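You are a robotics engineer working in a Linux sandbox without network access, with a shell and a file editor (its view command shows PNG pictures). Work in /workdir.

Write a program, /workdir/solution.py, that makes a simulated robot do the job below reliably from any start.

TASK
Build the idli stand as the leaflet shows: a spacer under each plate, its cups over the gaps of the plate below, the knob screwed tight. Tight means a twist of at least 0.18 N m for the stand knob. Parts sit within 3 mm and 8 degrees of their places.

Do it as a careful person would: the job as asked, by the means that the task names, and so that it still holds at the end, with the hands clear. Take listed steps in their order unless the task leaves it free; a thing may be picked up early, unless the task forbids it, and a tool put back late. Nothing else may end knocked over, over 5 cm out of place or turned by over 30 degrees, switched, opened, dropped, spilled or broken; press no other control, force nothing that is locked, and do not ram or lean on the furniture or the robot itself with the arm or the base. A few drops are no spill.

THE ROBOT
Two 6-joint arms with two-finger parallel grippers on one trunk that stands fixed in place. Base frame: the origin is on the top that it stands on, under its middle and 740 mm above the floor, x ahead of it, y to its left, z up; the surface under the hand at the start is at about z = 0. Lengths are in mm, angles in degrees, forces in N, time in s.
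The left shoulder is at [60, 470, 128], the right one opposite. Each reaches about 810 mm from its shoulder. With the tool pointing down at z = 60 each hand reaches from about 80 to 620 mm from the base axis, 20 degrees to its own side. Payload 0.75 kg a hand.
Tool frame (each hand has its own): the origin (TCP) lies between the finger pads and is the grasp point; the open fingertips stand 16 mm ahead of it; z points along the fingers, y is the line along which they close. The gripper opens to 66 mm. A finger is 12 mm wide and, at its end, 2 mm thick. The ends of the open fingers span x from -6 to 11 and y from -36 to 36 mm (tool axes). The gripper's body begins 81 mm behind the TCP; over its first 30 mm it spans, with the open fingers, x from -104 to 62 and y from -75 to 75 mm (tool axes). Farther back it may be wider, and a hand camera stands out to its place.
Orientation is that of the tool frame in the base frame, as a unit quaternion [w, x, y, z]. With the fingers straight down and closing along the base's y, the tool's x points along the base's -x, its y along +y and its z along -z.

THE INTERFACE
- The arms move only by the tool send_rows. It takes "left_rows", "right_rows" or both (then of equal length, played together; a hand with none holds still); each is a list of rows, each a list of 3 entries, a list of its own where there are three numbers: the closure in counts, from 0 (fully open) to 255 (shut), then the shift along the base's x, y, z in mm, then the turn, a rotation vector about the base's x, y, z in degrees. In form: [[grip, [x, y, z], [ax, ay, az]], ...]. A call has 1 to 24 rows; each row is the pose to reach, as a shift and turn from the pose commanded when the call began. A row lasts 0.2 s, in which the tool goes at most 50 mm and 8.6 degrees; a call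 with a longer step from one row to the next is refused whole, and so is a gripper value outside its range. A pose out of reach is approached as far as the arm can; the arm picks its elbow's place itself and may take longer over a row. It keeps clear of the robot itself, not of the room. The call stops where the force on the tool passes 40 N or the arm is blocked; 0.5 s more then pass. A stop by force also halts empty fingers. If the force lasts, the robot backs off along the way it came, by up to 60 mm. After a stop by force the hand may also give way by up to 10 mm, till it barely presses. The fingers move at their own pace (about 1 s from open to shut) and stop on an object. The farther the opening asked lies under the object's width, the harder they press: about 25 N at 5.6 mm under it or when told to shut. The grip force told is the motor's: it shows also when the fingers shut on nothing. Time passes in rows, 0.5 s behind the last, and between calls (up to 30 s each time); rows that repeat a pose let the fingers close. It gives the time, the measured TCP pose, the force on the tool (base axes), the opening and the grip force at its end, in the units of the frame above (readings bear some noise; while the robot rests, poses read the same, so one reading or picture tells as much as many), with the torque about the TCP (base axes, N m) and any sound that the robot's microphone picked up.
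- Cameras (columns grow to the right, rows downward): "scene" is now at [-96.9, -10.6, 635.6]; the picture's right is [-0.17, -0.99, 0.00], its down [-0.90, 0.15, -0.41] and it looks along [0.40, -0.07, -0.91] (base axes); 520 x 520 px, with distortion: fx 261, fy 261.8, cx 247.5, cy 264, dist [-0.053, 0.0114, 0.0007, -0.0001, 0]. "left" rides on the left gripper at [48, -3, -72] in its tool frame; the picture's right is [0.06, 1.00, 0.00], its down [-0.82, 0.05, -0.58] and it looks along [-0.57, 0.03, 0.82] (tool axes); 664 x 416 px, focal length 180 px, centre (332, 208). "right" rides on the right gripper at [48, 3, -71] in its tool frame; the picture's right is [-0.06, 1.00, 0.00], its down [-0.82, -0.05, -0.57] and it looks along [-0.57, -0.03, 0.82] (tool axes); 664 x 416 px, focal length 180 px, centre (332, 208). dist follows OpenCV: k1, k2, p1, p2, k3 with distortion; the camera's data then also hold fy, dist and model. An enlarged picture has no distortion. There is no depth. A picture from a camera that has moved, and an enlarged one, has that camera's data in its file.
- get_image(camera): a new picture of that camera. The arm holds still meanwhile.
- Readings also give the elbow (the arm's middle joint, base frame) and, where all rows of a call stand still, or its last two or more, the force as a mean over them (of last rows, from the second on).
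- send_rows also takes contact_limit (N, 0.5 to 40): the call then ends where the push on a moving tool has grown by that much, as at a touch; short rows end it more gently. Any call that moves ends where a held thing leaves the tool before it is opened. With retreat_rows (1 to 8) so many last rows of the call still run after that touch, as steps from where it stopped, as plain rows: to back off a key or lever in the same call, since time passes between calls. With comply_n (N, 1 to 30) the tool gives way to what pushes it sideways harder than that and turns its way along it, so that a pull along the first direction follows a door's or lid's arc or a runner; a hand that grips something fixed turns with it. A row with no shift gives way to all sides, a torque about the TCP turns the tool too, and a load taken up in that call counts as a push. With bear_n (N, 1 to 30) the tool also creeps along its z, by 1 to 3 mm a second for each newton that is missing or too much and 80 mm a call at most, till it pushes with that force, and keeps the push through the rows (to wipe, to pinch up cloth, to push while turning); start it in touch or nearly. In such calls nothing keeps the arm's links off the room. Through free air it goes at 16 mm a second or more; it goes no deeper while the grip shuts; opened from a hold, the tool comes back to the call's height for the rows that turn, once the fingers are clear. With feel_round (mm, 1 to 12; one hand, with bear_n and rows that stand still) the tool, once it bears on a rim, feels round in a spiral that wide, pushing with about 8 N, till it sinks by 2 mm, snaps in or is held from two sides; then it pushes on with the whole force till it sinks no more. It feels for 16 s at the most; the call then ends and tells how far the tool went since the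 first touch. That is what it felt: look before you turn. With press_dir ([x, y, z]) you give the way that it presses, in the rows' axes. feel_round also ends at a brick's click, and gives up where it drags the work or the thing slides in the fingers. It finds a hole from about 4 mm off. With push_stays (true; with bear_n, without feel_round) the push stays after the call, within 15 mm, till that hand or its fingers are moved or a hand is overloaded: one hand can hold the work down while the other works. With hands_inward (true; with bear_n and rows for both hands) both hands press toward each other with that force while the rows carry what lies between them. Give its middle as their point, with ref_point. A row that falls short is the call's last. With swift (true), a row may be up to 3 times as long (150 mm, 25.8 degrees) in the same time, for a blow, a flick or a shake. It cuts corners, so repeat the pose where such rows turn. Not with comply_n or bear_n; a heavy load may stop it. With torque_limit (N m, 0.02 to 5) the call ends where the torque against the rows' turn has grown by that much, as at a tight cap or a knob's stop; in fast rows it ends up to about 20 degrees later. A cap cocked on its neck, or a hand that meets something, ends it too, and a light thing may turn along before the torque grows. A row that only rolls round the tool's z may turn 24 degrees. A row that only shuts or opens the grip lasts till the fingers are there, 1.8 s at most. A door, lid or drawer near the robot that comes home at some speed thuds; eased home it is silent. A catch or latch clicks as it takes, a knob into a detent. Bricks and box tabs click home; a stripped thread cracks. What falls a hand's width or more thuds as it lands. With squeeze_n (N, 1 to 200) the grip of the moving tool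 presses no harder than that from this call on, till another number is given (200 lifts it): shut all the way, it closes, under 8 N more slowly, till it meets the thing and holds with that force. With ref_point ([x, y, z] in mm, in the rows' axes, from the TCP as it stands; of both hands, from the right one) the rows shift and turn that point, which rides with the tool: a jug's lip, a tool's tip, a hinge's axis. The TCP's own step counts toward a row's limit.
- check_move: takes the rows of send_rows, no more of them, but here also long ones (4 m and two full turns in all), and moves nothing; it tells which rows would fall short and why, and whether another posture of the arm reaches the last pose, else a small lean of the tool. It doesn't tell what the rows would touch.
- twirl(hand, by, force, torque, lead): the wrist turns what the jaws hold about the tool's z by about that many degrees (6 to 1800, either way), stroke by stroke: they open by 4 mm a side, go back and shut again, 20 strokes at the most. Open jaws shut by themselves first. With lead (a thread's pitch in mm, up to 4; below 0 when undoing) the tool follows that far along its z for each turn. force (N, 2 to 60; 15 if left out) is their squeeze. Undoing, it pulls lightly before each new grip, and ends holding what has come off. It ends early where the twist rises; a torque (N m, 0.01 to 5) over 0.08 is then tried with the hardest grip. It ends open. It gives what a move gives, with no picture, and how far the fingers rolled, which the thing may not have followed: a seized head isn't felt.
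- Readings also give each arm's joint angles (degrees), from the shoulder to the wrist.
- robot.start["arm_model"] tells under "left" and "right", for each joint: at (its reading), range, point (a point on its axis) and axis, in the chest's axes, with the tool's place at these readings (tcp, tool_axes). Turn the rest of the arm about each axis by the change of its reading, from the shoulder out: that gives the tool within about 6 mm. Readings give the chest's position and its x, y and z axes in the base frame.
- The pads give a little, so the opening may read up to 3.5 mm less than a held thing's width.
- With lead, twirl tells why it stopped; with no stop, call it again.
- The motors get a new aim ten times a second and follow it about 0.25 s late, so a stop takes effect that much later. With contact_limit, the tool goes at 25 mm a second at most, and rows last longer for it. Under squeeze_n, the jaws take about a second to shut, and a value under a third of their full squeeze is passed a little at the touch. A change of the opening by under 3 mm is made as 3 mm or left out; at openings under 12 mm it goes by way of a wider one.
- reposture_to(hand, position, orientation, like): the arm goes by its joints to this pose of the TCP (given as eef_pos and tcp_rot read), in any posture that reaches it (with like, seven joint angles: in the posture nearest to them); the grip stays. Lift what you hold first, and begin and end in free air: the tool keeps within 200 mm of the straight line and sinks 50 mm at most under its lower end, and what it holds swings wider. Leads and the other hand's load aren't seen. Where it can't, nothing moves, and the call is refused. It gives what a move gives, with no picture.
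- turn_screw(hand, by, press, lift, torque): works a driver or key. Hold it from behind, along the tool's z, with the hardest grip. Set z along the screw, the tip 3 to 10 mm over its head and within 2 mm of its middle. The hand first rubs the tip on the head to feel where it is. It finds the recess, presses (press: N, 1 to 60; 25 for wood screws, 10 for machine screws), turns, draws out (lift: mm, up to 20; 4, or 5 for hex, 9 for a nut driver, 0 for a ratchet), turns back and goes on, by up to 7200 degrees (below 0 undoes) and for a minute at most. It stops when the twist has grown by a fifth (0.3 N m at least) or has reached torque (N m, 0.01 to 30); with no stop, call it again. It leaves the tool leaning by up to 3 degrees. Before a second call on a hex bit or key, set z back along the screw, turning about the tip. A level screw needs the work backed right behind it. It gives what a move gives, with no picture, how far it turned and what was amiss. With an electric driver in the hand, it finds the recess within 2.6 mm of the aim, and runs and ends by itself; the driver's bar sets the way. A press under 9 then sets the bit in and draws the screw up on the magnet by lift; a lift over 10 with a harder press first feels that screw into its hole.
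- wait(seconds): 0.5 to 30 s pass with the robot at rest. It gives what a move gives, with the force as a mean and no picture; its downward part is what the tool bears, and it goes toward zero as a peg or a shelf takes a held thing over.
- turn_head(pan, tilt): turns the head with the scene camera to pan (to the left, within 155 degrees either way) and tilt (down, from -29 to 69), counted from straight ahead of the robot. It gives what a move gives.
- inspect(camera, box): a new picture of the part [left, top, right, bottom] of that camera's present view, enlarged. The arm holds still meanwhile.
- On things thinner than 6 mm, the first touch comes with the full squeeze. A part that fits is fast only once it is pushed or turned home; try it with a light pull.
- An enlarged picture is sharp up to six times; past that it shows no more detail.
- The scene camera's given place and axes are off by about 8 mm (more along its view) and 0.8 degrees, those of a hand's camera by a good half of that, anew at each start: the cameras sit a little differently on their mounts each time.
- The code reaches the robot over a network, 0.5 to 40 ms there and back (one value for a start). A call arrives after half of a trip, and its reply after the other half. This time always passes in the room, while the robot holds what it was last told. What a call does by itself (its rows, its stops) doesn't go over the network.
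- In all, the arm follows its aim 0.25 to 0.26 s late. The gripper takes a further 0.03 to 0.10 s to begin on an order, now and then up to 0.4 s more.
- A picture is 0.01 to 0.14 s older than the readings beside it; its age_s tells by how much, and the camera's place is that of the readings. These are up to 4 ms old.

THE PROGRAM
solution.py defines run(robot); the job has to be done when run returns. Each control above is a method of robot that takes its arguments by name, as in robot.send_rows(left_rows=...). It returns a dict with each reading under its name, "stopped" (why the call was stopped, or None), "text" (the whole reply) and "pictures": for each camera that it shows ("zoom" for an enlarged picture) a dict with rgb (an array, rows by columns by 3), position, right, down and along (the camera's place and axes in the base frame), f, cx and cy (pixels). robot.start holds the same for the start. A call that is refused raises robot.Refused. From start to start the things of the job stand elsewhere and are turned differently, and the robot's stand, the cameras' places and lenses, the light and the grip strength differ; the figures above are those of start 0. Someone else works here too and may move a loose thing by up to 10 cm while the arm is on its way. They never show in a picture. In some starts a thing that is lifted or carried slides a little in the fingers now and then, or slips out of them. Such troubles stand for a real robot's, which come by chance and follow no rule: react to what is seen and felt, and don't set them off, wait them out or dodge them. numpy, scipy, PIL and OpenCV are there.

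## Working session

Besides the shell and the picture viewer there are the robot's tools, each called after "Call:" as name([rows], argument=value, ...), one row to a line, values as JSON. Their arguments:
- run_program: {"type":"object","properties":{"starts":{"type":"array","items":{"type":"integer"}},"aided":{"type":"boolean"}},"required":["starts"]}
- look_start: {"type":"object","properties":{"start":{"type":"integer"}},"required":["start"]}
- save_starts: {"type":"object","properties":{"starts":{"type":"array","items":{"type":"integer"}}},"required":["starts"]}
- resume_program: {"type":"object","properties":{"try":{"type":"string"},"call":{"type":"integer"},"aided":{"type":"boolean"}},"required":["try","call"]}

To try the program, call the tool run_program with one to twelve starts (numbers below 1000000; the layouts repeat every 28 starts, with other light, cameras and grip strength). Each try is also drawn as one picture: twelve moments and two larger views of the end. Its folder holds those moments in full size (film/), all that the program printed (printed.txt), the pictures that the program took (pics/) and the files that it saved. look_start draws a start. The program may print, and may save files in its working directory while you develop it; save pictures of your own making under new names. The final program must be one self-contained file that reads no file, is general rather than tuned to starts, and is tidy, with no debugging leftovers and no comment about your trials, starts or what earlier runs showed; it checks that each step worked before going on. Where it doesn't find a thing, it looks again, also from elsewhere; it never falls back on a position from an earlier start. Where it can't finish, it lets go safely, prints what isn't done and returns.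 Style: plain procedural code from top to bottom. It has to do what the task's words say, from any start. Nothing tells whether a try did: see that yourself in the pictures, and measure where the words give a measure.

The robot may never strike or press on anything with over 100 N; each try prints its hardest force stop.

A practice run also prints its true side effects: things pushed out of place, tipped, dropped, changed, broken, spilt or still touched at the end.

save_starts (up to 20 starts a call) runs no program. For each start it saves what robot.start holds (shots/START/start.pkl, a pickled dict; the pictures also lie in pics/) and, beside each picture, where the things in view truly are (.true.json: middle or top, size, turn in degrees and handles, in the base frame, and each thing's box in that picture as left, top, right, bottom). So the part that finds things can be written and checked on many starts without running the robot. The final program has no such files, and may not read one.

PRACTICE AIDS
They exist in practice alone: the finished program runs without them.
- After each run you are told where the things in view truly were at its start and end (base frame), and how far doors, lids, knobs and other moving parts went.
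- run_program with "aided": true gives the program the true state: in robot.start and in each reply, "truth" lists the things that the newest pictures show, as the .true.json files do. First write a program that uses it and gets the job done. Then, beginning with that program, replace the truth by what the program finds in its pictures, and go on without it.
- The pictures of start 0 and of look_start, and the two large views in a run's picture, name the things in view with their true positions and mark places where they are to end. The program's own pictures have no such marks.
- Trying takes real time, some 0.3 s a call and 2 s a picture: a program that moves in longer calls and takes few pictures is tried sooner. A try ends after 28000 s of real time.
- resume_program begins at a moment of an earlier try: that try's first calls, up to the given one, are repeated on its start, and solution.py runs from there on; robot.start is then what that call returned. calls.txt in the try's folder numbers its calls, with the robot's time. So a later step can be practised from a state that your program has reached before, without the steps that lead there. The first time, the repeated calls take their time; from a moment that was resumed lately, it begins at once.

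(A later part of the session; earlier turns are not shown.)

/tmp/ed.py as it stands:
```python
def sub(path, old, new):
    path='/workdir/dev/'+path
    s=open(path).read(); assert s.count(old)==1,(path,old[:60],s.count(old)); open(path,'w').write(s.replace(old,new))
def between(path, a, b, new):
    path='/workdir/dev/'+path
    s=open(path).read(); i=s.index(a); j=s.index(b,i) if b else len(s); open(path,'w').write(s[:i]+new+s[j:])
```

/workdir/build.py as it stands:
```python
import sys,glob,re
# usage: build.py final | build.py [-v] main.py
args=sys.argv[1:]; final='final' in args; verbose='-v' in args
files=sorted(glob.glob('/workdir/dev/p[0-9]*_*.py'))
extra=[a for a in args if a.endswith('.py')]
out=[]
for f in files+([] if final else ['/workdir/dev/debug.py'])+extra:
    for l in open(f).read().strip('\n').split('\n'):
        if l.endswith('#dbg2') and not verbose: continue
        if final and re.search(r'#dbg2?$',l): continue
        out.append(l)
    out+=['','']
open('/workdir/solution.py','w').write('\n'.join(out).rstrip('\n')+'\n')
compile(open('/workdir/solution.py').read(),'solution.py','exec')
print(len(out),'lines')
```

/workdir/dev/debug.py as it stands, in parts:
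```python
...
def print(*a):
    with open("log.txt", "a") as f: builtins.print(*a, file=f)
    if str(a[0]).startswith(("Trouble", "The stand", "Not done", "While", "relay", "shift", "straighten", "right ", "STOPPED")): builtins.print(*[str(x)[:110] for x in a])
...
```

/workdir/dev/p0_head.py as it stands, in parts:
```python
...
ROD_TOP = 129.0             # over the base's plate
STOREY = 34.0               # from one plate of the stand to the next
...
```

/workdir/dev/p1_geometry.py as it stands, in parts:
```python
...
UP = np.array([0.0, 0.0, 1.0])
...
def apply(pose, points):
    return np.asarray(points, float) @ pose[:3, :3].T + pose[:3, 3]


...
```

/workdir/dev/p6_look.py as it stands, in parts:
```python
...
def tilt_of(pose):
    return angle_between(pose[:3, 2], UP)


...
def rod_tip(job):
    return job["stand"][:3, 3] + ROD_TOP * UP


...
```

```bash
cd /workdir && awk '/right knob left 37 300/{f=1} f{print}' runs/029_start169/log.txt | cut -c1-150 | head -90; ls runs/029_start169 | head -100 | tr '\n' ' '; cat dev/debug.py
```

```text
right knob left 37 300 -180 -106 [390. 240.] -85 0.6
  rests knob [0.25, 0.35, 0.54]
     k125_resting (np.float64(0.54), None)
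  examined knob 180 [ 0.5 -0.5  0. ] 0
  rests knob [0.23, 0.29, 0.57]
     k126_resting (np.float64(0.57), None)
  examined knob 180 [0. 0. 0.] 0
CHECKPOINT c314 call 314
  rests knob [0.19, 0.39, 0.17]
     k127_resting (np.float64(0.39), None)
  examined knob 72 [-0.5 -0.   0. ] -177
CHECKPOINT c317 call 317
right knob left 37 278 -72 2 [390. 240.] -85 1.0
  rests knob [0.2, 0.27, 0.32]
     k128_resting (np.float64(0.32), None)
  examined knob 180 [-0.1  1.   0. ] 0
CHECKPOINT c320 call 320
right knob left 37 348 -180 -106 [390. 240.] -85 0.5
  rests knob [0.16, 0.35, 0.13]
     k129_resting (np.float64(0.35), None)
  examined knob 72 [ 0.7 -0.3  0. ] 12
CHECKPOINT c323 call 323
right knob left 37 290 -72 2 [390. 240.] -85 0.7
  rests knob [0.24, 0.3, 0.21]
     k130_resting (np.float64(0.3), None)
  examined knob 72 [ 0.2 -6.8  0. ] -12
  rests knob [0.24, 0.42, 0.22]
     k131_resting (np.float64(0.42), None)
  examined knob 72 [0.3 5.1 0. ] 6
CHECKPOINT c337 call 337
  rests knob [0.11, 0.24, 0.15]
     k132_resting (np.float64(0.24), None)
  examined knob 72 [ 4.  19.6  0. ] -66
CHECKPOINT c340 call 340
right knob left 37 29 -72 2 [390. 280.] -80 1.6
  rests knob [0.34, 0.35, 0.23]
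     k133_resting (np.float64(0.35), None)
  examined knob 72 [ 4.1 13.5  0. ] 12
  rests knob [0.37, 0.4, 0.21]
     k134_resting (np.float64(0.4), None)
  examined knob 72 [-3.2 -7.4  0. ] -33
CHECKPOINT c345 call 345
right knob left 37 8 -72 2 [390. 280.] -80 0.8
  rests knob [0.24, 0.33, 0.22]
     k135_resting (np.float64(0.33), None)
  examined knob 72 [-4.9 -0.7  0. ] -12
  rests knob [0.2, 0.42, 0.28]
     k136_resting (np.float64(0.42), None)
  examined knob 72 [ 5.9 -2.4  0. ] -6
CHECKPOINT c359 call 359
  rests knob [0.24, 0.26, 0.47]
     k137_resting (np.float64(0.47), None)
  examined knob 180 [ 2.1 -6.2  0. ] 0
     k138_plate (0.74, 12)
  stand [218.9  39.6 132. ] 55.2 0.1 12 0.74
     k139_knob None
  knob gap 6.5 0.13
survey [('k', [385.0, 270.0])] [[477.0, 489.0], [479.0, 67.0]]
CHECKPOINT c370 call 370
  rests knob [0.25, 0.27, 0.47]
     k140_resting (np.float64(0.47), None)
  examined knob 180 [7.5 4.  0. ] 0
CHECKPOINT c373 call 373
right knob left 37 350 -180 -106 [390. 280.] -80 0.5
  rests knob [0.25, 0.32, 0.51]
     k141_resting (np.float64(0.51), None)
  examined knob 180 [-0.5  0.5  0. ] 0
  rests knob [0.19, 0.28, 0.53]
     k142_resting (np.float64(0.53), None)
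  examined knob 180 [0.5 0.5 0. ] 0
CHECKPOINT c387 call 387
  rests knob [0.2, 0.37, 0.17]
     k143_resting (np.float64(0.37), None)
  examined knob 72 [0.3 1.1 0. ] -174
CHECKPOINT c390 call 390
right knob left 37 286 -72 2 [390. 280.] -80 0.9
  rests knob [0.21, 0.27, 0.31]
     k144_resting (np.float64(0.31), None)
  examined knob 180 [0.2 1.1 0. ] 0
CHECKPOINT c393 call 393
right knob left 37 356 -180 -106 [390. 280.] -80 0.5
  rests knob [0.15, 0.34, 0.15]
     k145_resting (np.float64(0.34), None)
  examined knob 72 [ 1.4 -0.3  0. ] 9
CHECKPOINT c396 call 396
right knob left 37 295 -72 2 [390. 280.] -80 0.7
  rests knob [0.23, 0.3, 0.22]
     k146_resting (np.float64(0.3), None)
  examined knob 72 [ 0.2 -6.4  0. ] -9
  rests knob [0.23, 0.43, 0.23]
c122.job c125.job c139.job c162.job c185.job c188.job c202.job c226.job c249.job c272.job c297.job c300.job c314.job c317.job c320.job c323.job c337.job c340.job c345.job c359.job c370.job c373.job c387.job c390.job c393.job c396.job c410.job c435.job calls.txt film film.png k001_plate.pkl k002_plate.pkl k003_plate.pkl k004_plate.pkl k005_plate.pkl k006_plate.pkl k007_plate.pkl k008_plate.pkl k009_plate.pkl k010_plate.pkl k011_plate.pkl k012_plate.pkl k013_plate.pkl k014_plate.pkl k015_plate.pkl k016_plate.pkl k017_plate.pkl k018_plate.pkl k019_plate.pkl k020_plate.pkl k021_plate.pkl k022_plate.pkl k023_plate.pkl k024_spacer.pkl k025_spacer.pkl k026_spacer.pkl k027_spacer.pkl k028_knob.pkl k029_knob.pkl k030_resting.pkl k031_resting.pkl k032_plate.pkl k033_spacer.pkl k034_plate.pkl k035_plate.pkl k036_plate.pkl k037_resting.pkl k038_resting.pkl k039_resting.pkl k040_resting.pkl k041_spacer.pkl k042_spacer.pkl k043_spacer.pkl k044_spacer.pkl k045_spacer.pkl k046_plate.pkl k047_spacer.pkl k048_spacer.pkl k049_spacer.pkl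 k050_plate.pkl k051_spacer.pkl k052_plate.pkl k053_plate.pkl k054_plate.pkl k055_plate.pkl k056_plate.pkl k057_plate.pkl k058_plate.pkl k059_plate.pkl k060_plate.pkl k061_plate.pkl k062_plate.pkl k063_plate.pkl k064_plate.pkl k065_plate.pkl k066_spacer.pkl k067_resting.pkl k068_resting.pkl k069_resting.pkl import pickle, time
np.set_printoptions(suppress=True, linewidth=170)
KEPT = [0]
import builtins
def print(*a):
    with open("log.txt", "a") as f: builtins.print(*a, file=f)
    if str(a[0]).startswith(("Trouble", "The stand", "Not done", "While", "relay", "shift", "straighten", "right ", "STOPPED")): builtins.print(*[str(x)[:110] for x in a])
def keep(finder, view, guess, search, fit):
    KEPT[0] += 1
    name = f"k{KEPT[0]:03d}_{finder.__name__[5:]}"
    pickle.dump(dict(view={k: (v.astype(np.uint8) if k == "rgb" else v) for k, v in view.items() if isinstance(k, str)}, guess=guess, search=search, fit=fit), open(name + ".pkl", "wb"))
    print("    ", name, fit and (round(fit["score"], 2), fit.get("holes")))
LOG = []
def checkpoint(job, name):
    strip = lambda d: {k: v for k, v in d.items() if k != "robot"}
    pickle.dump(dict(strip(job), arms=[strip(a) for a in job["arms"]]), open(name + ".job", "wb"))
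    print("CHECKPOINT", name, "call", job["robot"].count)
def restore(robot, path):
    job = pickle.load(open(path, "rb")); job["robot"] = robot
    for a in job["arms"]: a["robot"] = robot
    return job
class Counted:
    def __init__(self, robot): self.robot = robot; self.count = 0; self.truth = None
    def __getattr__(self, name):
        thing = getattr(self.robot, name)
        if name in ("start", "Refused"): return thing
        def call(**k):
            self.count += 1
            reply = thing(**k)
            if reply.get("truth"): self.truth = [(t["name"][-5:], t["centre"] if "plate" not in t["name"] else t["centre"][2], t["yaw"], t["tilt"]) for t in reply["truth"] if "leaf" not in t["name"] and "spacer" not in t["name"]]
            return reply
        return call
def HOOK(job): return job
```

```bash
cd /workdir && grep -n -A3 'tip = apply(fit\["place"\], (ROD_TOP - job' dev/p8_handle.py; python3 build.py && tail -5 solution.py
```

```text
198:    tip = apply(fit["place"], (ROD_TOP - job["plates"] * STOREY) * UP)
199-    print("  rod", (tip - rod_tip(job)).round(2), round(tilt_of(fit["place"]), 2), fit["holes"], round(fit["score"], 2))  #dbg
200-    return tip
201-
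1878 lines
            reply = thing(**k)
            if reply.get("truth"): self.truth = [(t["name"][-5:], t["centre"] if "plate" not in t["name"] else t["centre"][2], t["yaw"], t["tilt"]) for t in reply["truth"] if "leaf" not in t["name"] and "spacer" not in t["name"]]
            return reply
        return call
def HOOK(job): return job
```

```bash
cd /workdir && python3 - <<'E'
import sys; sys.path.insert(0,'/tmp')
from ed import *
sub('p8_handle.py','''    tip = apply(fit["place"], (ROD_TOP - job["plates"] * STOREY) * UP)
    print("  rod", (tip - rod_tip(job)).round(2), round(tilt_of(fit["place"]), 2), fit["holes"], round(fit["score"], 2))  #dbg
    return tip
''','''    print("  rod", (apply(fit["place"], (ROD_TOP - job["plates"] * STOREY) * UP) - rod_tip(job)).round(2), round(tilt_of(fit["place"]), 2), fit["holes"], round(fit["score"], 2))  #dbg
    return apply(fit["place"], (ROD_TOP - job["plates"] * STOREY) * UP)
''')
E
python3 build.py
```

```text
1877 lines
```

Call:
run_program(starts=[196,197,198,199,200,201,202,203,204,205,206,207])

```text
start 196: the program ran to its end; ended at 511 s after 375 calls; force stops 0; side effects: none; picture: runs/030_start196/film.png
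truly, at the start (base frame, mm): idli stand base middle [202.0, -70.0, 79.0], turned -103.0 degrees; spacer middle [364.0, 172.0, 8.0], turned -82.0 degrees; idli plate middle [115.0, 168.0, 13.0], turned 97.0 degrees; spacer middle [300.0, 254.0, 8.0], turned 66.0 degrees; idli plate middle [232.0, -314.0, 13.0], turned -140.0 degrees; spacer middle [254.0, 93.0, 8.0], turned -25.0 degrees; idli plate middle [511.0, -255.0, 13.0], turned -75.0 degrees; stand knob middle [356.0, 13.0, 17.0], turned -24.0 degrees; leaflet middle [564.0, 126.0, 133.0], turned -90.0 degrees
truly, at the end (base frame, mm): idli stand base middle [201.0, -70.0, 79.0], turned -103.0 degrees; spacer middle [201.0, -69.0, 86.0], turned -104.0 degrees; idli plate middle [201.0, -69.0, 99.0], turned 167.0 degrees; spacer middle [201.0, -69.0, 120.0], turned -103.0 degrees; idli plate middle [201.0, -69.0, 65.0], turned -148.0 degrees; spacer middle [201.0, -70.0, 52.0], turned -71.0 degrees; idli plate middle [201.0, -69.0, 133.0], turned -59.0 degrees; stand knob middle [201.0, -70.0, 162.0], turned -34.0 degrees
STOPPED stopped in row 4 (left hand): the held thing left the tool; the comman [117. 155. 155.] plate
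Trouble: the left arm was stopped: stopped in row 4 (left hand): the held thing left the tool; the commanded p
STOPPED stopped in row 6 (left hand): the held thing left the tool; the comman [299. 248. 189.] spacer
Trouble: the left arm was stopped: stopped in row 6 (left hand): the held thing left the tool; the commanded p
The stand is built and its knob is tight.

start 197: the program ran to its end; ended at 474 s after 344 calls; force stops 0; side effects: none; picture: runs/030_start197/film.png
truly, at the start (base frame, mm): idli stand base middle [221.0, 47.0, 79.0], turned -79.0 degrees; spacer middle [286.0, 324.0, 8.0], turned 26.0 degrees; idli plate middle [125.0, 282.0, 13.0], turned -87.0 degrees; spacer middle [297.0, 264.0, 8.0], turned -17.0 degrees; idli plate middle [142.0, -241.0, 13.0], turned 121.0 degrees; spacer middle [248.0, -93.0, 8.0], turned 36.0 degrees; idli plate middle [422.0, -300.0, 13.0], turned 27.0 degrees; stand knob middle [392.0, 104.0, 17.0], turned 46.0 degrees; leaflet middle [569.0, 287.0, 133.0], turned -89.0 degrees
truly, at the end (base frame, mm): idli stand base middle [218.0, 50.0, 79.0], turned -78.0 degrees; spacer middle [218.0, 50.0, 120.0], turned -2.0 degrees; idli plate middle [218.0, 49.0, 65.0], turned -124.0 degrees; spacer middle [219.0, 49.0, 86.0], turned -48.0 degrees; idli plate middle [218.0, 50.0, 99.0], turned 101.0 degrees; spacer middle [218.0, 50.0, 52.0], turned 65.0 degrees; idli plate middle [218.0, 50.0, 133.0], turned 55.0 degrees; stand knob middle [218.0, 50.0, 162.0], turned -25.0 degrees; leaflet middle [569.0, 287.0, 133.0], turned -89.0 degrees
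STOPPED stopped in row 13 (right hand): the held thing left the tool; the comm [ 383. -140.  203.] plate
Trouble: the right arm was stopped: stopped in row 13 (right hand): the held thing left the tool; the commande
The stand is built and its knob is tight.

start 198: the program ran to its end; ended at 471 s after 340 calls; force stops 0; side effects: none; picture: runs/030_start198/film.png
truly, at the start (base frame, mm): idli stand base middle [311.0, -41.0, 79.0], turned -94.0 degrees; spacer middle [337.0, 90.0, 8.0], turned 118.0 degrees; idli plate middle [289.0, 244.0, 13.0], turned 22.0 degrees; spacer middle [451.0, 44.0, 8.0], turned -27.0 degrees; idli plate middle [168.0, -260.0, 13.0], turned -103.0 degrees; spacer middle [463.0, -130.0, 8.0], turned -44.0 degrees; idli plate middle [442.0, -359.0, 13.0], turned 119.0 degrees; stand knob middle [435.0, 89.0, 17.0], turned 90.0 degrees; leaflet middle [649.0, 114.0, 133.0], turned -93.0 degrees
truly, at the end (base frame, mm): idli stand base middle [311.0, -42.0, 79.0], turned -94.0 degrees; spacer middle [311.0, -43.0, 52.0], turned 140.0 degrees; idli plate middle [311.0, -43.0, 99.0], turned -4.0 degrees; spacer middle [311.0, -42.0, 86.0], turned -12.0 degrees; idli plate middle [312.0, -42.0, 65.0], turned -139.0 degrees; idli plate middle [312.0, -42.0, 133.0], turned 130.0 degrees; stand knob middle [311.0, -42.0, 162.0], turned 83.0 degrees
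The stand is built and its knob is tight.

start 199: the program ran to its end; ended at 513 s after 379 calls; force stops 0; side effects: none; picture: runs/030_start199/film.png
truly, at the start (base frame, mm): idli stand base middle [179.0, -11.0, 79.0], turned -92.0 degrees; spacer middle [342.0, 232.0, 8.0], turned -155.0 degrees; idli plate middle [114.0, 234.0, 13.0], turned 65.0 degrees; spacer middle [369.0, 109.0, 8.0], turned 134.0 degrees; idli plate middle [142.0, -232.0, 13.0], turned 119.0 degrees; spacer middle [210.0, 376.0, 8.0], turned -102.0 degrees; idli plate middle [401.0, -218.0, 13.0], turned -164.0 degrees; stand knob middle [310.0, 27.0, 17.0], turned 164.0 degrees; leaflet middle [506.0, 237.0, 133.0], turned -90.0 degrees
truly, at the end (base frame, mm): idli stand base middle [196.0, -54.0, 79.0], turned -91.0 degrees; spacer middle [196.0, -54.0, 86.0], turned 141.0 degrees; idli plate middle [195.0, -53.0, 133.0], turned 43.0 degrees; spacer middle [196.0, -54.0, 52.0], turned 63.0 degrees; idli plate middle [195.0, -54.0, 65.0], turned 133.0 degrees; spacer middle [195.0, -54.0, 120.0], turned -53.0 degrees; idli plate middle [195.0, -54.0, 99.0], turned -92.0 degrees; stand knob middle [196.0, -54.0, 162.0], turned 143.0 degrees; leaflet middle [506.0, 237.0, 133.0], turned -90.0 degrees
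shift right -8 35 [ 15. -13.   0.] 0.9
Trouble: the base isn't where it was seen
shift right -15 36 [42. 15.  0.] 1.1
The stand is built and its knob is tight.

start 200: the program ran to its end; ended at 474 s after 336 calls; force stops 0; side effects: none; picture: runs/030_start200/film.png
truly, at the start (base frame, mm): idli stand base middle [166.0, -59.0, 79.0], turned -90.0 degrees; spacer middle [252.0, 312.0, 8.0], turned -165.0 degrees; idli plate middle [88.0, 263.0, 13.0], turned -30.0 degrees; spacer middle [330.0, 113.0, 8.0], turned -6.0 degrees; idli plate middle [54.0, -272.0, 13.0], turned -176.0 degrees; spacer middle [360.0, -41.0, 8.0], turned -121.0 degrees; idli plate middle [442.0, -317.0, 13.0], turned 170.0 degrees; stand knob middle [288.0, 53.0, 17.0], turned -167.0 degrees; leaflet middle [514.0, 159.0, 133.0], turned -90.0 degrees
truly, at the end (base frame, mm): idli stand base middle [197.0, -69.0, 79.0], turned -90.0 degrees; idli plate middle [197.0, -69.0, 133.0], turned 44.0 degrees; spacer middle [198.0, -69.0, 86.0], turned -21.0 degrees; idli plate middle [197.0, -69.0, 65.0], turned -136.0 degrees; idli plate middle [198.0, -69.0, 99.0], turned 179.0 degrees; stand knob middle [197.0, -69.0, 162.0], turned 147.0 degrees; leaflet middle [514.0, 159.0, 133.0], turned -90.0 degrees
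shift right -15 36 [ 28. -10.   0.] 1.2
The stand is built and its knob is tight.

start 201: the program ran to its end; ended at 476 s after 343 calls; force stops 0; side effects: none; picture: runs/030_start201/film.png
truly, at the start (base frame, mm): idli stand base middle [264.0, 10.0, 79.0], turned -89.0 degrees; spacer middle [429.0, 194.0, 8.0], turned -126.0 degrees; idli plate middle [152.0, 252.0, 13.0], turned 132.0 degrees; spacer middle [467.0, 129.0, 8.0], turned 162.0 degrees; idli plate middle [179.0, -295.0, 13.0], turned 100.0 degrees; spacer middle [409.0, -6.0, 8.0], turned -125.0 degrees; idli plate middle [437.0, -294.0, 13.0], turned 108.0 degrees; stand knob middle [469.0, 5.0, 17.0], turned 141.0 degrees; leaflet middle [614.0, 206.0, 133.0], turned -89.0 degrees
truly, at the end (base frame, mm): idli stand base middle [257.0, 16.0, 79.0], turned -89.0 degrees; idli plate middle [257.0, 16.0, 65.0], turned 136.0 degrees; spacer middle [257.0, 17.0, 86.0], turned 142.0 degrees; idli plate middle [257.0, 17.0, 99.0], turned -179.0 degrees; spacer middle [257.0, 16.0, 52.0], turned -90.0 degrees; idli plate middle [257.0, 17.0, 133.0], turned 135.0 degrees; stand knob middle [257.0, 16.0, 162.0], turned 108.0 degrees; leaflet middle [614.0, 206.0, 133.0], turned -89.0 degrees
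The stand is built and its knob is tight.

start 202: the program ran to its end; ended at 462 s after 333 calls; force stops 0; side effects: none; picture: runs/030_start202/film.png
truly, at the start (base frame, mm): idli stand base middle [220.0, -33.0, 79.0], turned -89.0 degrees; spacer middle [296.0, 155.0, 8.0], turned 173.0 degrees; idli plate middle [138.0, 263.0, 13.0], turned 110.0 degrees; spacer middle [339.0, 233.0, 8.0], turned -142.0 degrees; idli plate middle [137.0, -256.0, 13.0], turned -125.0 degrees; spacer middle [448.0, -98.0, 8.0], turned -142.0 degrees; idli plate middle [395.0, -272.0, 13.0], turned 96.0 degrees; stand knob middle [362.0, 128.0, 17.0], turned -12.0 degrees; leaflet middle [564.0, 208.0, 133.0], turned -90.0 degrees
truly, at the end (base frame, mm): idli stand base middle [219.0, -29.0, 79.0], turned -89.0 degrees; spacer middle [220.0, -29.0, 52.0], turned 117.0 degrees; idli plate middle [219.0, -29.0, 133.0], turned 136.0 degrees; spacer middle [219.0, -30.0, 120.0], turned 166.0 degrees; idli plate middle [219.0, -30.0, 65.0], turned -134.0 degrees; spacer middle [219.0, -30.0, 86.0], turned -116.0 degrees; idli plate middle [220.0, -29.0, 99.0], turned 91.0 degrees; stand knob middle [219.0, -29.0, 162.0], turned -90.0 degrees; leaflet middle [564.0, 208.0, 133.0], turned -90.0 degrees
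The stand is built and its knob is tight.

start 203: the program ran to its end; ended at 540 s after 397 calls; force stops 0; side effects: none; picture: runs/030_start203/film.png
truly, at the start (base frame, mm): idli stand base middle [369.0, 60.0, 79.0], turned -78.0 degrees; spacer middle [351.0, 284.0, 8.0], turned 156.0 degrees; idli plate middle [120.0, 189.0, 13.0], turned -133.0 degrees; spacer middle [354.0, 417.0, 8.0], turned 108.0 degrees; idli plate middle [226.0, -192.0, 13.0], turned -93.0 degrees; spacer middle [529.0, 50.0, 8.0], turned -2.0 degrees; idli plate middle [488.0, -164.0, 13.0], turned -15.0 degrees; stand knob middle [451.0, 259.0, 17.0], turned -171.0 degrees; leaflet middle [665.0, 265.0, 133.0], turned -89.0 degrees
truly, at the end (base frame, mm): idli stand base middle [367.0, 61.0, 79.0], turned -77.0 degrees; spacer middle [366.0, 61.0, 86.0], turned 152.0 degrees; idli plate middle [367.0, 61.0, 99.0], turned -78.0 degrees; spacer middle [367.0, 62.0, 120.0], turned 59.0 degrees; idli plate middle [366.0, 60.0, 133.0], turned -123.0 degrees; spacer middle [367.0, 61.0, 52.0], turned 16.0 degrees; idli plate middle [366.0, 60.0, 65.0], turned -33.0 degrees; stand knob middle [367.0, 61.0, 162.0], turned 131.0 degrees; leaflet middle [665.0, 265.0, 133.0], turned -89.0 degrees
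STOPPED stopped in row 8 (left hand): the held thing left the tool; the comman [359. 269. 203.] spacer
Trouble: the left arm was stopped: stopped in row 8 (left hand): the held thing left the tool; the commanded p
STOPPED stopped in row 8 (right hand): the held thing left the tool; the comma [ 244. -156.  202.] plate
Trouble: the right arm was stopped: stopped in row 8 (right hand): the held thing left the tool; the commanded
The stand is built and its knob is tight.

start 204: the program ran to its end; ended at 467 s after 332 calls; force stops 0; side effects: none; picture: runs/030_start204/film.png
truly, at the start (base frame, mm): idli stand base middle [185.0, 0.0, 79.0], turned -90.0 degrees; spacer middle [260.0, 269.0, 8.0], turned -107.0 degrees; idli plate middle [71.0, 222.0, 13.0], turned -170.0 degrees; spacer middle [355.0, 190.0, 8.0], turned -132.0 degrees; idli plate middle [127.0, -267.0, 13.0], turned -17.0 degrees; spacer middle [306.0, -43.0, 8.0], turned -176.0 degrees; idli plate middle [380.0, -223.0, 13.0], turned 46.0 degrees; stand knob middle [294.0, 207.0, 17.0], turned -177.0 degrees; leaflet middle [519.0, 194.0, 133.0], turned -90.0 degrees
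truly, at the end (base frame, mm): idli stand base middle [185.0, -8.0, 79.0], turned -90.0 degrees; spacer middle [185.0, -9.0, 120.0], turned -176.0 degrees; idli plate middle [186.0, -9.0, 65.0], turned -136.0 degrees; spacer middle [185.0, -9.0, 86.0], turned 153.0 degrees; idli plate middle [185.0, -9.0, 99.0], turned -1.0 degrees; spacer middle [185.0, -8.0, 52.0], turned -115.0 degrees; idli plate middle [185.0, -9.0, 133.0], turned 43.0 degrees; stand knob middle [185.0, -8.0, 162.0], turned 91.0 degrees; leaflet middle [519.0, 194.0, 133.0], turned -90.0 degrees
The stand is built and its knob is tight.

start 205: the program ran to its end; ended at 503 s after 364 calls; force stops 0; side effects: none; picture: runs/030_start205/film.png
truly, at the start (base frame, mm): idli stand base middle [191.0, 16.0, 79.0], turned -88.0 degrees; spacer middle [297.0, 284.0, 8.0], turned -133.0 degrees; idli plate middle [137.0, 271.0, 13.0], turned 32.0 degrees; spacer middle [314.0, 218.0, 8.0], turned 175.0 degrees; idli plate middle [110.0, -182.0, 13.0], turned -94.0 degrees; spacer middle [283.0, -165.0, 8.0], turned -41.0 degrees; idli plate middle [459.0, -228.0, 13.0], turned 78.0 degrees; stand knob middle [387.0, 243.0, 17.0], turned -22.0 degrees; leaflet middle [559.0, 200.0, 133.0], turned -90.0 degrees
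truly, at the end (base frame, mm): idli stand base middle [186.0, 9.0, 79.0], turned -88.0 degrees; spacer middle [186.0, 9.0, 120.0], turned -131.0 degrees; idli plate middle [186.0, 9.0, 99.0], turned 92.0 degrees; spacer middle [186.0, 9.0, 52.0], turned 100.0 degrees; idli plate middle [185.0, 9.0, 65.0], turned -133.0 degrees; spacer middle [186.0, 10.0, 86.0], turned 129.0 degrees; idli plate middle [185.0, 9.0, 133.0], turned 137.0 degrees; stand knob middle [186.0, 9.0, 162.0], turned -122.0 degrees; leaflet middle [559.0, 200.0, 133.0], turned -90.0 degrees
STOPPED stopped in row 5 (right hand): the held thing left the tool; the comma [ 289. -165.   44.] spacer
Trouble: the right arm was stopped: stopped in row 5 (right hand): the held thing left the tool; the commanded
The stand is built and its knob is tight.

start 206: the program ran to its end; ended at 195 s after 229 calls; force stops 0; side effects: none; picture: runs/030_start206/film.png
truly, at the start (base frame, mm): idli stand base middle [188.0, -42.0, 79.0], turned -88.0 degrees; spacer middle [283.0, 122.0, 8.0], turned -93.0 degrees; idli plate middle [156.0, 269.0, 13.0], turned 33.0 degrees; spacer middle [409.0, 129.0, 8.0], turned -77.0 degrees; idli plate middle [238.0, -281.0, 13.0], turned -105.0 degrees; spacer middle [359.0, 162.0, 8.0], turned 1.0 degrees; idli plate middle [512.0, -206.0, 13.0], turned 153.0 degrees; stand knob middle [224.0, 100.0, 17.0], turned 57.0 degrees; leaflet middle [550.0, 175.0, 133.0], turned -89.0 degrees
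truly, at the end (base frame, mm): idli stand base middle [188.0, -42.0, 79.0], turned -88.0 degrees; spacer middle [187.0, -42.0, 52.0], turned 131.0 degrees; idli plate middle [208.0, 50.0, 60.0], turned 18.0 degrees; spacer middle [409.0, 129.0, 8.0], turned -77.0 degrees; idli plate middle [188.0, -42.0, 66.0], turned -137.0 degrees; spacer middle [188.0, -42.0, 87.0], turned -73.0 degrees; idli plate middle [512.0, -206.0, 13.0], turned 153.0 degrees; stand knob middle [215.0, 138.0, 14.0], turned 17.0 degrees; leaflet middle [550.0, 175.0, 133.0], turned -89.0 degrees
STOPPED stopped in row 17 (left hand): the held thing left the tool; the comma [177. -39. 197.] plate
Trouble: the left arm was stopped: stopped in row 17 (left hand): the held thing left the tool; the commanded 
Trouble: the stand wasn't found upright
Trouble: the stand wasn't found upright
Trouble: the stand wasn't found upright
Trouble: the stand wasn't found upright
Trouble: the stand wasn't found upright
Trouble: the stand wasn't found upright
Trouble: the stand wasn't found upright
Trouble: the stand wasn't found upright
Trouble: the stand wasn't found upright
Trouble: the stand wasn't found upright
Trouble: the stand wasn't found upright
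Not done: 2 of 3 spacers and 1 of 3 plates are on, and the knob is not on.

start 207: the program ran to its end; ended at 447 s after 323 calls; force stops 0; side effects: none; picture: runs/030_start207/film.png
truly, at the start (base frame, mm): idli stand base middle [260.0, 55.0, 79.0], turned -104.0 degrees; spacer middle [409.0, 359.0, 8.0], turned 12.0 degrees; idli plate middle [264.0, 361.0, 13.0], turned 159.0 degrees; spacer middle [456.0, 134.0, 8.0], turned -46.0 degrees; idli plate middle [143.0, -193.0, 13.0], turned -158.0 degrees; spacer middle [435.0, 287.0, 8.0], turned -115.0 degrees; idli plate middle [403.0, -184.0, 13.0], turned 105.0 degrees; stand knob middle [416.0, -13.0, 17.0], turned 59.0 degrees; leaflet middle [601.0, 197.0, 133.0], turned -87.0 degrees
truly, at the end (base frame, mm): idli stand base middle [261.0, 58.0, 79.0], turned -104.0 degrees; spacer middle [261.0, 59.0, 120.0], turned -26.0 degrees; idli plate middle [262.0, 59.0, 133.0], turned 120.0 degrees; spacer middle [262.0, 59.0, 52.0], turned -58.0 degrees; idli plate middle [261.0, 59.0, 65.0], turned -149.0 degrees; idli plate middle [262.0, 59.0, 99.0], turned 165.0 degrees; stand knob middle [261.0, 58.0, 162.0], turned 1.0 degrees; leaflet middle [601.0, 197.0, 133.0], turned -87.0 degrees
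The stand is built and its knob is tight.
```

View /workdir/runs/030_start206/film.png

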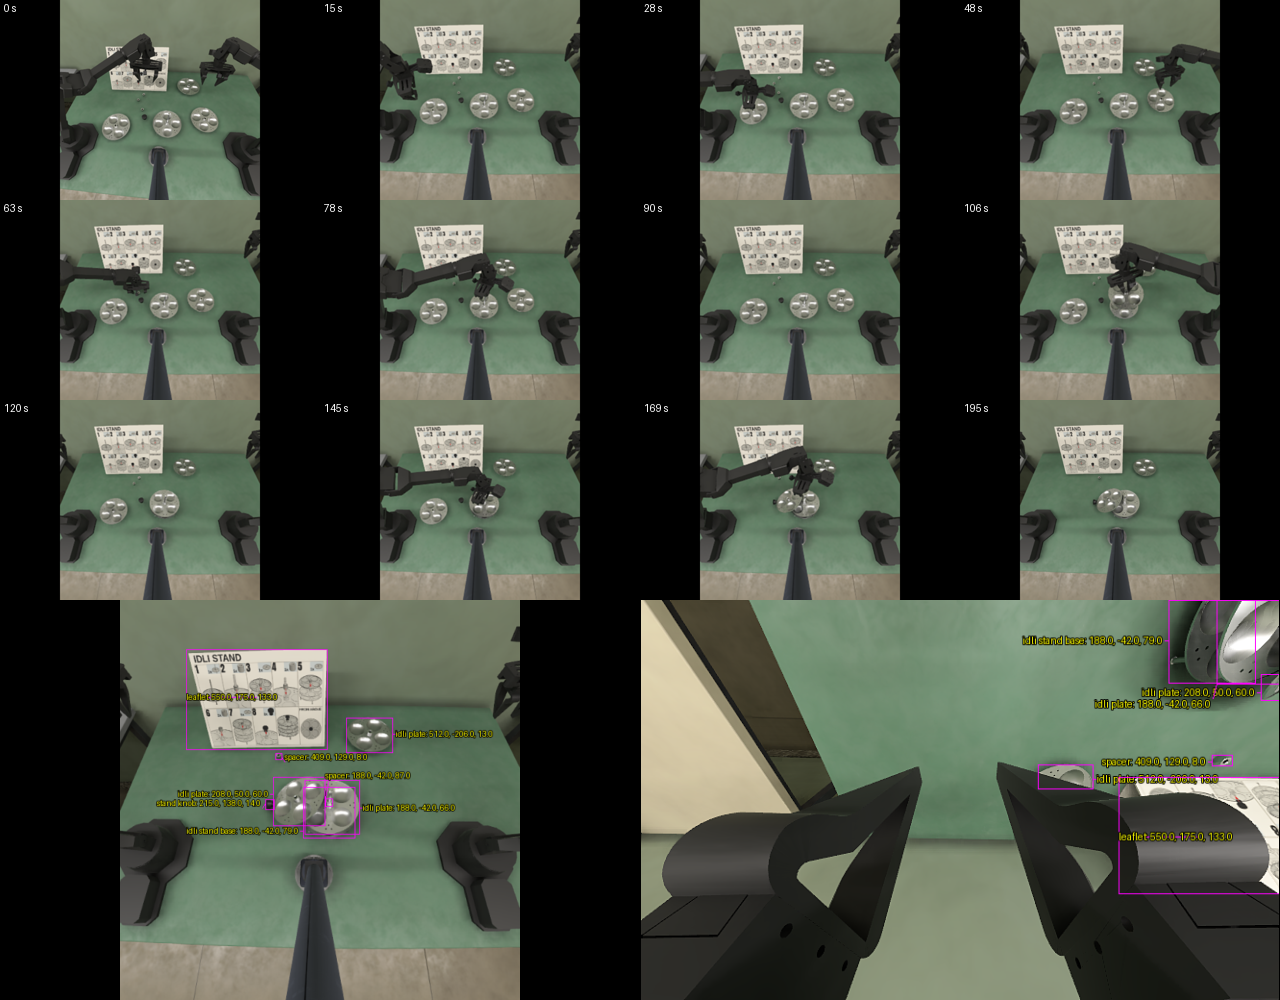

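```bash
cd /workdir && tail -60 runs/030_start206/log.txt | cut -c1-200; grep -h "STOPPED" runs/02[4-9]*/log.txt runs/030*/log.txt | cut -c1-220 | sed -e 's/the held thing left the tool; the commanded pose is now the measured one//' | grep -v "^$" | awk '{print}' | tail -80
```

```text
  stand [180.3 -46.6  64.7] 42.4 5.74 9 0.58
     k106_plate (0.58, 9)
  stand [180.6 -46.5  64.4] 42.4 5.81 9 0.58
     k107_plate (0.57, 9)
  stand [180.4 -46.6  64.6] 42.4 5.79 9 0.57
     k108_plate (0.57, 9)
  stand [180.5 -46.6  64.2] 42.4 5.89 9 0.57
     k109_plate None
     k110_plate None
Trouble: the stand wasn't found upright
CHECKPOINT t197 call 197
     k111_plate (0.57, 9)
  stand [180.4 -46.6  64.6] 42.4 5.79 9 0.57
     k112_plate (0.59, 9)
  stand [180.6 -46.5  64.3] 42.4 5.81 9 0.59
     k113_plate (0.57, 9)
  stand [180.4 -46.6  64.6] 42.4 5.81 9 0.57
     k114_plate (0.57, 9)
  stand [180.5 -46.6  64.2] 42.4 5.89 9 0.57
     k115_plate None
     k116_plate None
Trouble: the stand wasn't found upright
CHECKPOINT t205 call 205
     k117_plate (0.58, 9)
  stand [180.4 -46.6  64.6] 42.4 5.78 9 0.58
     k118_plate (0.59, 9)
  stand [180.6 -46.5  64.4] 42.4 5.79 9 0.59
     k119_plate (0.57, 9)
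  stand [180.4 -46.6  64.6] 42.4 5.79 9 0.57
     k120_plate (0.57, 9)
  stand [180.5 -46.6  64.2] 42.4 5.92 9 0.57
     k121_plate None
     k122_plate None
Trouble: the stand wasn't found upright
CHECKPOINT t213 call 213
     k123_plate (0.58, 9)
  stand [180.4 -46.6  64.6] 42.4 5.79 9 0.58
     k124_plate (0.58, 9)
  stand [180.6 -46.5  64.4] 42.4 5.8 9 0.58
     k125_plate (0.58, 9)
  stand [180.4 -46.6  64.6] 42.4 5.8 9 0.58
     k126_plate (0.57, 9)
  stand [180.5 -46.6  64.2] 42.4 5.9 9 0.57
     k127_plate None
     k128_plate None
Trouble: the stand wasn't found upright
CHECKPOINT t221 call 221
     k129_plate (0.57, 9)
  stand [180.4 -46.6  64.6] 42.4 5.77 9 0.57
     k130_plate (0.58, 9)
  stand [180.6 -46.5  64.3] 42.4 5.81 9 0.58
     k131_plate (0.58, 9)
  stand [180.4 -46.6  64.5] 42.4 5.81 9 0.58
     k132_plate (0.57, 9)
  stand [180.5 -46.7  64.1] 42.4 5.87 9 0.57
     k133_plate None
     k134_plate None
Trouble: the stand wasn't found upright
CHECKPOINT t229 call 229
Not done: 2 of 3 spacers and 1 of 3 plates are on, and the knob is not on.
STOPPED stopped in row 8 (right hand): the held thing left the tool; the comma [ 424. -282.  206.] plate
STOPPED stopped in row 14 (left hand): the held thing left the tool; the comma [274.  84. 199.] spacer
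STOPPED stopped in row 12 (left hand): the held thing left the tool; the comma [293. 202. 200.] spacer
STOPPED stopped in row 5 (right hand): the held thing left the tool; the comma [ 277. -256.   61.] plate
STOPPED stopped in row 5 (left hand): the held thing left the tool; the comman [328. 115.  43.] spacer
STOPPED stopped in row 8 (right hand): the held thing left the tool; the comma [299. -37. 205.] spacer
STOPPED stopped in row 14 (left hand): the held thing left the tool; the comma [268.  97. 198.] spacer
STOPPED stopped in row 3 (right hand): the held thing left the tool; the comma [ 282. -158.  113.] spacer
STOPPED stopped in row 24 (left hand): the held thing left the tool; the comma [360. 165. 131.] spacer
STOPPED stopped in row 4 (left hand): the held thing left the tool; the comman [277. 193.  38.] spacer
STOPPED stopped in row 17 (left hand): the held thing left the tool; the comma [255.  36. 194.] spacer
STOPPED stopped in row 5 (right hand): the held thing left the tool; the comma [ 447. -314.  180.] plate
STOPPED stopped in row 6 (right hand): the held thing left the tool; the comma [ 446. -320.  195.] plate
STOPPED stopped in row 5 (right hand): the held thing left the tool; the comma [ 446. -316.   53.] plate
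STOPPED stopped in row 24 (left hand): the held thing left the tool; the comma [334. 260. 192.] spacer
STOPPED stopped in row 5 (left hand): the held thing left the tool; the comman [235. 178. 171.] spacer
STOPPED stopped in row 11 (left hand): the held thing left the tool; the comma [427. 203.  58.] knob
STOPPED stopped in row 4 (left hand): the held thing left the tool; the comman [117. 155. 155.] plate
STOPPED stopped in row 6 (left hand): the held thing left the tool; the comman [299. 248. 189.] spacer
STOPPED stopped in row 13 (right hand): the held thing left the tool; the comm [ 383. -140.  203.] plate
STOPPED stopped in row 8 (left hand): the held thing left the tool; the comman [359. 269. 203.] spacer
STOPPED stopped in row 8 (right hand): the held thing left the tool; the comma [ 244. -156.  202.] plate
STOPPED stopped in row 5 (right hand): the held thing left the tool; the comma [ 289. -165.   44.] spacer
STOPPED stopped in row 17 (left hand): the held thing left the tool; the comma [177. -39. 197.] plate
```

```bash
cd /workdir && cp -r dev /tmp/dev_bak5 && cat dev/x9.py && sed -n '/^def run/,$p' dev/p9_job.py && cat dev/lib.py && cat show.py && ls dev && df -h . | tail -1
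```

```text
def plan_topple(job, thing, tilt0=0):
    kind, place, columns = thing["kind"], thing["pose"][:3, 3], obstacles(job, thing)
    along = 8 if kind == "spacer" else 26
    cost = lambda arm, where, course, lean, tilt: cost_of(job, arm, pinching(kind, where, course, lean, tilt, along), columns, CARRY_HEIGHT)
    picks = sorted([(cost(arm, place, c, l, 0), arm, c, l) for arm in job["arms"] for c in courses(arm, place) for l in (37, -37)], key=lambda p: p[0])
    price, arm, course, lean = picks[0]
    if not np.isfinite(price): return None
    ends = [(cost(arm, s, e, -lean, 2 * lean) + RNG.random() * 6 + distance(s, place) / 100, s, e) for s in free_spots(job, thing) for e in courses(arm, s)[::2]]
    p, spot, end = min(ends, key=lambda e: e[0])
    return dict(arm=arm, course=course, lean=lean, along=along, goal=upright(spot, end) @ resting(kind, 2 * lean), spot=spot, end=end) if np.isfinite(p) else None

def topple(job, thing):
    plan = plan_topple(job, thing)
    if not plan: return None
    arm, kind = plan["arm"], thing["kind"]
    place = thing["pose"][:3, 3] * [1, 1, 0]
    arm["grip"] = OPEN
    for rise in (70, 30):
        travel(arm, shifted(pinching(kind, place, plan["course"], plan["lean"], 0, plan["along"]), rise * UP))
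        pose = part_from_hand(arm, kind, upright(place), 14)
        if pose is None: print("shift not seen"); park(arm); return None
        eye = (tool_pose(arm) @ arm["mount"])[:3, 3]
        print("  saw", kind, (pose[:3, 3] - place).round(2), round(tilt_of(pose), 2))
        place = eye + (pose[:3, 3] - eye) * eye[2] / (eye[2] - pose[2, 3])
    grasp = pinching(kind, place, plan["course"], plan["lean"], 0, plan["along"])
    move(arm, shifted(grasp, 7 * UP), speed=60); settle(arm, grasp, 1.5, 1.0)
    home = upright(place, plan["course"])
    arm["load"] = {"kind": kind, "home": home, "held": inverse(tool_pose(arm)) @ home}
    set_grip(arm, SHUT)
    print("shift topple", kind, arm["hand"], plan["lean"], round(plan["course"]), round(plan["end"]), plan["spot"], arm["width"])
    move(arm, shifted(tool_pose(arm), 25 * UP), speed=60)
    set_down(arm, plan["goal"])
    thing["pose"] = upright(plan["spot"], plan["end"] + (180 if plan["lean"] < 0 else 0))
    return arm

def HOOK(job):
    global RNG
    take_stock(job)
    RNG = np.random.default_rng(int(abs(job["stand"][0, 3]) * 1000))
    for thing in loose(job, "spacer")[:2] + loose(job, "knob"):
        try:
            arm = topple(job, thing)
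            if not arm: continue
            park(arm)
            if thing["kind"] == "knob" and RNG.random() < 0.7:
                # second pitch: head down
                place, columns = thing["pose"][:3, 3], obstacles(job, thing)
                cost = lambda arm, where, course, lean, tilt: cost_of(job, arm, pinching("knob", where, course, lean, tilt, 9), columns, CARRY_HEIGHT)
                picks = sorted([(cost(a, place, yaw_of(thing["pose"]) + (0 if s > 0 else 180), s * 37, s * 72), a, s) for a in job["arms"] for s in (1, -1)], key=lambda p: p[0])
                price, arm, s = picks[0]
                if not np.isfinite(price): continue
                ends = [(cost(arm, p, e, -s * 37, s * 146) + RNG.random() * 3 + distance(p, place) / 100, p, e) for p in free_spots(job, thing) for e in courses(arm, p)[::2]]
                _, spot, end = min(ends, key=lambda e: e[0])
                thing["tilt"] = 72
                plan = dict(arm=arm, thing=thing, course=yaw_of(thing["pose"]) + (0 if s > 0 else 180), lean=s * 37, tilt=s * 72, along=9, spot=upright(spot, end), cost=0)
                plan["end tilt"] = s * 146
                GRIP_WIDTHS["knob"], keepw = 20, GRIP_WIDTHS["knob"]
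                try: right_part(job, plan)
                finally: GRIP_WIDTHS["knob"] = keepw
        except Trouble as t:
            print("Trouble", t); free_hands(job)
    job["things"] = []
    print("shift ---- toppled")
    return job
def run(robot):
    robot = Counted(robot)  #dbg
    job = {"robot": robot, "arms": [make_arm(robot, hand) for hand in ("left", "right")],
           "plates": 0, "spacers": 0, "knob": "loose", "things": [], "empty places": [], "askew": 0.0}
    job = HOOK(job)  #dbg
    for _ in range(ROUNDS):
        try:
            take_stock(job)
            for _ in range(STEPS):
                checkpoint(job, f"c{robot.count}")  #dbg
                next_step(job)
                if job["knob"] == "tight":
                    print("The stand is built and its knob is tight.")
                    return
        except (Trouble, robot.Refused, ValueError) as trouble:
            print(f"Trouble: {trouble}")
            if isinstance(trouble, ValueError): import traceback; print("Trouble", traceback.format_exc())  #dbg
            free_hands(job)
            checkpoint(job, f"t{robot.count}")  #dbg
    print(f"Not done: {job['spacers']} of 3 spacers and {job['plates']} of 3 plates are on, "
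          f"and the knob is {'not tight' if job['knob'] == 'on' else 'not on'}.")
import glob,pickle,json,time,sys,os
for _f in sorted(glob.glob('/workdir/dev/p[0-9]*_*.py')): exec(compile(open(_f).read(),_f,'exec'))
np.set_printoptions(precision=2,suppress=True,linewidth=170)
def load(f): return pickle.load(open(f,'rb'))
def getpic(f):
    if f.endswith('pkl'): return load(f)['pic']
    p=json.load(open(f[:-3]+'json')); p['rgb']=cv2.imread(f)[...,::-1].copy(); return p
def draw(view,items,k=1):
    im=cv2.resize(view['rgb'][...,::-1].astype(np.uint8),None,fx=k,fy=k,interpolation=cv2.INTER_CUBIC)
    for pose,edges,hit in items:
        for i,u in enumerate(project(view,apply(pose,edges[:,:3]))):
            if abs(u).max()<5000: cv2.circle(im,tuple(np.round((u*k+(k-1)/2)*16).astype(int)),12,(0,0,255) if hit is None or hit[i]>.4 else (255,100,0),-1,cv2.LINE_AA,4)
    return im
def grid(ims,cols,out,scale=1):
    h=max(i.shape[0] for i in ims); w=max(i.shape[1] for i in ims); M=np.zeros(((len(ims)+cols-1)//cols*h,cols*w,3),np.uint8)
    for k,i in enumerate(ims): r,c=divmod(k,cols); M[r*h:r*h+i.shape[0],c*w:c*w+i.shape[1]]=i
    cv2.imwrite(out,cv2.resize(M,None,fx=scale,fy=scale,interpolation=cv2.INTER_AREA))
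# show.py out cols scale files... : kept sightings with their fitted outline
exec(open('/workdir/dev/lib.py').read())
ims=[]
for f in sys.argv[4:]:
    d=load(f); v=d['view']; v['rgb']=v['rgb'].astype(np.float32); fit=d['fit']; items=[]
    kind=f.rsplit('_',1)[1][:-4]
    if fit:
        e={'plate':lambda p:PLATE_EDGES,'spacer':spacer_edges,'knob':knob_edges}.get(kind,lambda p:PLATE_EDGES)(fit['pose'])
        items=[(fit['pose'],e,fit['hit'] if len(fit['hit'])==len(e) else None)]
    im=draw(v,items); cv2.putText(im,os.path.basename(f)[:-4]+(' %.2f'%fit['score'] if fit else ' -'),(5,18),0,0.6,(0,255,255),2); ims.append(im)
grid(ims,int(sys.argv[2]),sys.argv[1],float(sys.argv[3]))
base.py
cal.pkl
cal.py
cal2.py
debug.py
geom.pkl
geom.py
lib.py
p0_head.py
p1_geometry.py
p2_edges.py
p3_things.py
p4_map.py
p5_arm.py
p6_look.py
p7_plan.py
p8_handle.py
p9_job.py
rect.py
x1.py
x2.py
x3.py
x4.py
x5.py
x6.py
x7.py
x8.py
x9.py
/dev/vda        252G   18G   64G  22% /
```

```bash
cd /workdir && ls shots | head -3; cat $(ls shots/*/pics/*scene*.true.json | head -1) | head -c 1500; grep -n "dbg" dev/p6_look.py dev/p5_arm.py | cut -c1-220
```

```text
0
1
10
{"time_s": 0.0, "things": [{"name": "idli stand base", "centre": [202.0, -70.0, 79.0], "size": [172.0, 172.0, 159.0], "yaw": -103.0, "tilt": 0, "foot_top_z": [0.0, 159.0], "box": [212, 220, 279, 280]}, {"name": "spacer", "centre": [364.0, 172.0, 8.0], "size": [18.0, 18.0, 16.0], "yaw": -82.0, "tilt": 0, "foot_top_z": [0.0, 16.0], "box": [148, 212, 156, 220]}, {"name": "idli plate", "centre": [115.0, 168.0, 13.0], "size": [172.0, 172.0, 26.0], "yaw": 97.0, "tilt": 0, "foot_top_z": [0.0, 26.0], "box": [121, 267, 192, 335]}, {"name": "spacer", "centre": [300.0, 254.0, 8.0], "size": [18.0, 18.0, 16.0], "yaw": 66.0, "tilt": 0, "foot_top_z":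 [0.0, 16.0], "box": [119, 236, 128, 244]}, {"name": "idli plate", "centre": [232.0, -314.0, 13.0], "size": [172.0, 172.0, 26.0], "yaw": -140.0, "tilt": 0, "foot_top_z": [0.0, 26.0], "box": [300, 202, 362, 256]}, {"name": "spacer", "centre": [254.0, 93.0, 8.0], "size": [18.0, 18.0, 16.0], "yaw": -25.0, "tilt": 0, "foot_top_z": [0.0, 16.0], "box": [179, 240, 187, 250]}, {"name": "idli plate", "centre": [511.0, -255.0, 13.0], "size": [172.0, 172.0, 26.0], "yaw": -75.0, "tilt": 0, "foot_top_z": [0.0, 26.0], "box": [258, 137, 313, 178]}, {"name": "stand knob", "centre": [356.0, 13.0, 17.0], "size": [32.0, 32.0, 33.0], "yaw": -24.0, "tilt": 0, "foot_top_z": [0.0, 33.0], "box": [201, 200, 213, 213]}, {"name": "leaflet", "centre": [564.0, 126.0, 133.0], "size": [420.0, 193.0, 265.0], "yaw": -90.0, "tilt": 0, "foot_top_z": [0.0, 265.0], "box": [42, 55, dev/p6_look.py:32:    keep(finder, view, guess, search, fit)  #dbg
dev/p6_look.py:73:    print("  calib", arm["hand"], arm["errors"].round(1), (misfit(arm["errors"])[:-12].reshape(-1, 6) * np.repeat([1.0, 0.3], 3))[-1].round(2))  #dbg
dev/p6_look.py:139:    print("level", [(shifted(p, lift)[:3, 3].round(1).tolist(), round(tilt_of(p), 2)) for p in places])  #dbg
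dev/p6_look.py:160:            print("  stand", top[:3, 3].round(1), round(yaw_of(top) % 90, 1), round(tilt_of(top), 2), fit["holes"], round(fit["score"], 2))  #dbg
dev/p6_look.py:175:    keep(find_spacer, view, seat, {}, None)  #dbg
dev/p6_look.py:176:    print("  spacer shows", round(hub, 2), round(spacer, 2))  #dbg
dev/p6_look.py:188:    keep(find_knob, view, seat, {"gap": 1}, None)  #dbg
dev/p6_look.py:189:    print("  knob gap", gaps[contrasts.argmax(), 0], contrasts.max().round(2))  #dbg
dev/p6_look.py:256:    print("survey", [(t["kind"][0], t["pose"][:2, 3].round().tolist()) for t in job["things"]], job.get("leaflet", np.zeros((2, 3)))[:, :2].round().tolist())  #dbg
dev/p5_arm.py:54:    arm["time"] = reply["time"]  #dbg
dev/p5_arm.py:87:        if "ound" in reply["text"]: print("SOUND", [l for l in reply["text"].split("\n") if "ound" in l])  #dbg
dev/p5_arm.py:88:        if "out of reach" in reply["text"]: print("OUT OF REACH", reply["text"][:300])  #dbg
dev/p5_arm.py:90:            print("STOPPED", reply["stopped"][:70], tool_pose(arm)[:3, 3].round(), arm["load"] and arm["load"]["kind"])  #dbg
dev/p5_arm.py:141:    LOG.append(dict(hand=arm["hand"], before=before, after=arm["joints"], aim=aim, sense=sense, sag=arm["sag"], cmd=[backward(arm, c) for c in commands], touching=touching))  #dbg
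dev/p5_arm.py:159:        print("   settle", off.round(2), arm["sag"].round(2))  #dbg2
dev/p5_arm.py:187:    if "ound" in reply["text"]: print("SOUND", [l for l in reply["text"].split("\n") if "ound" in l])  #dbg
```

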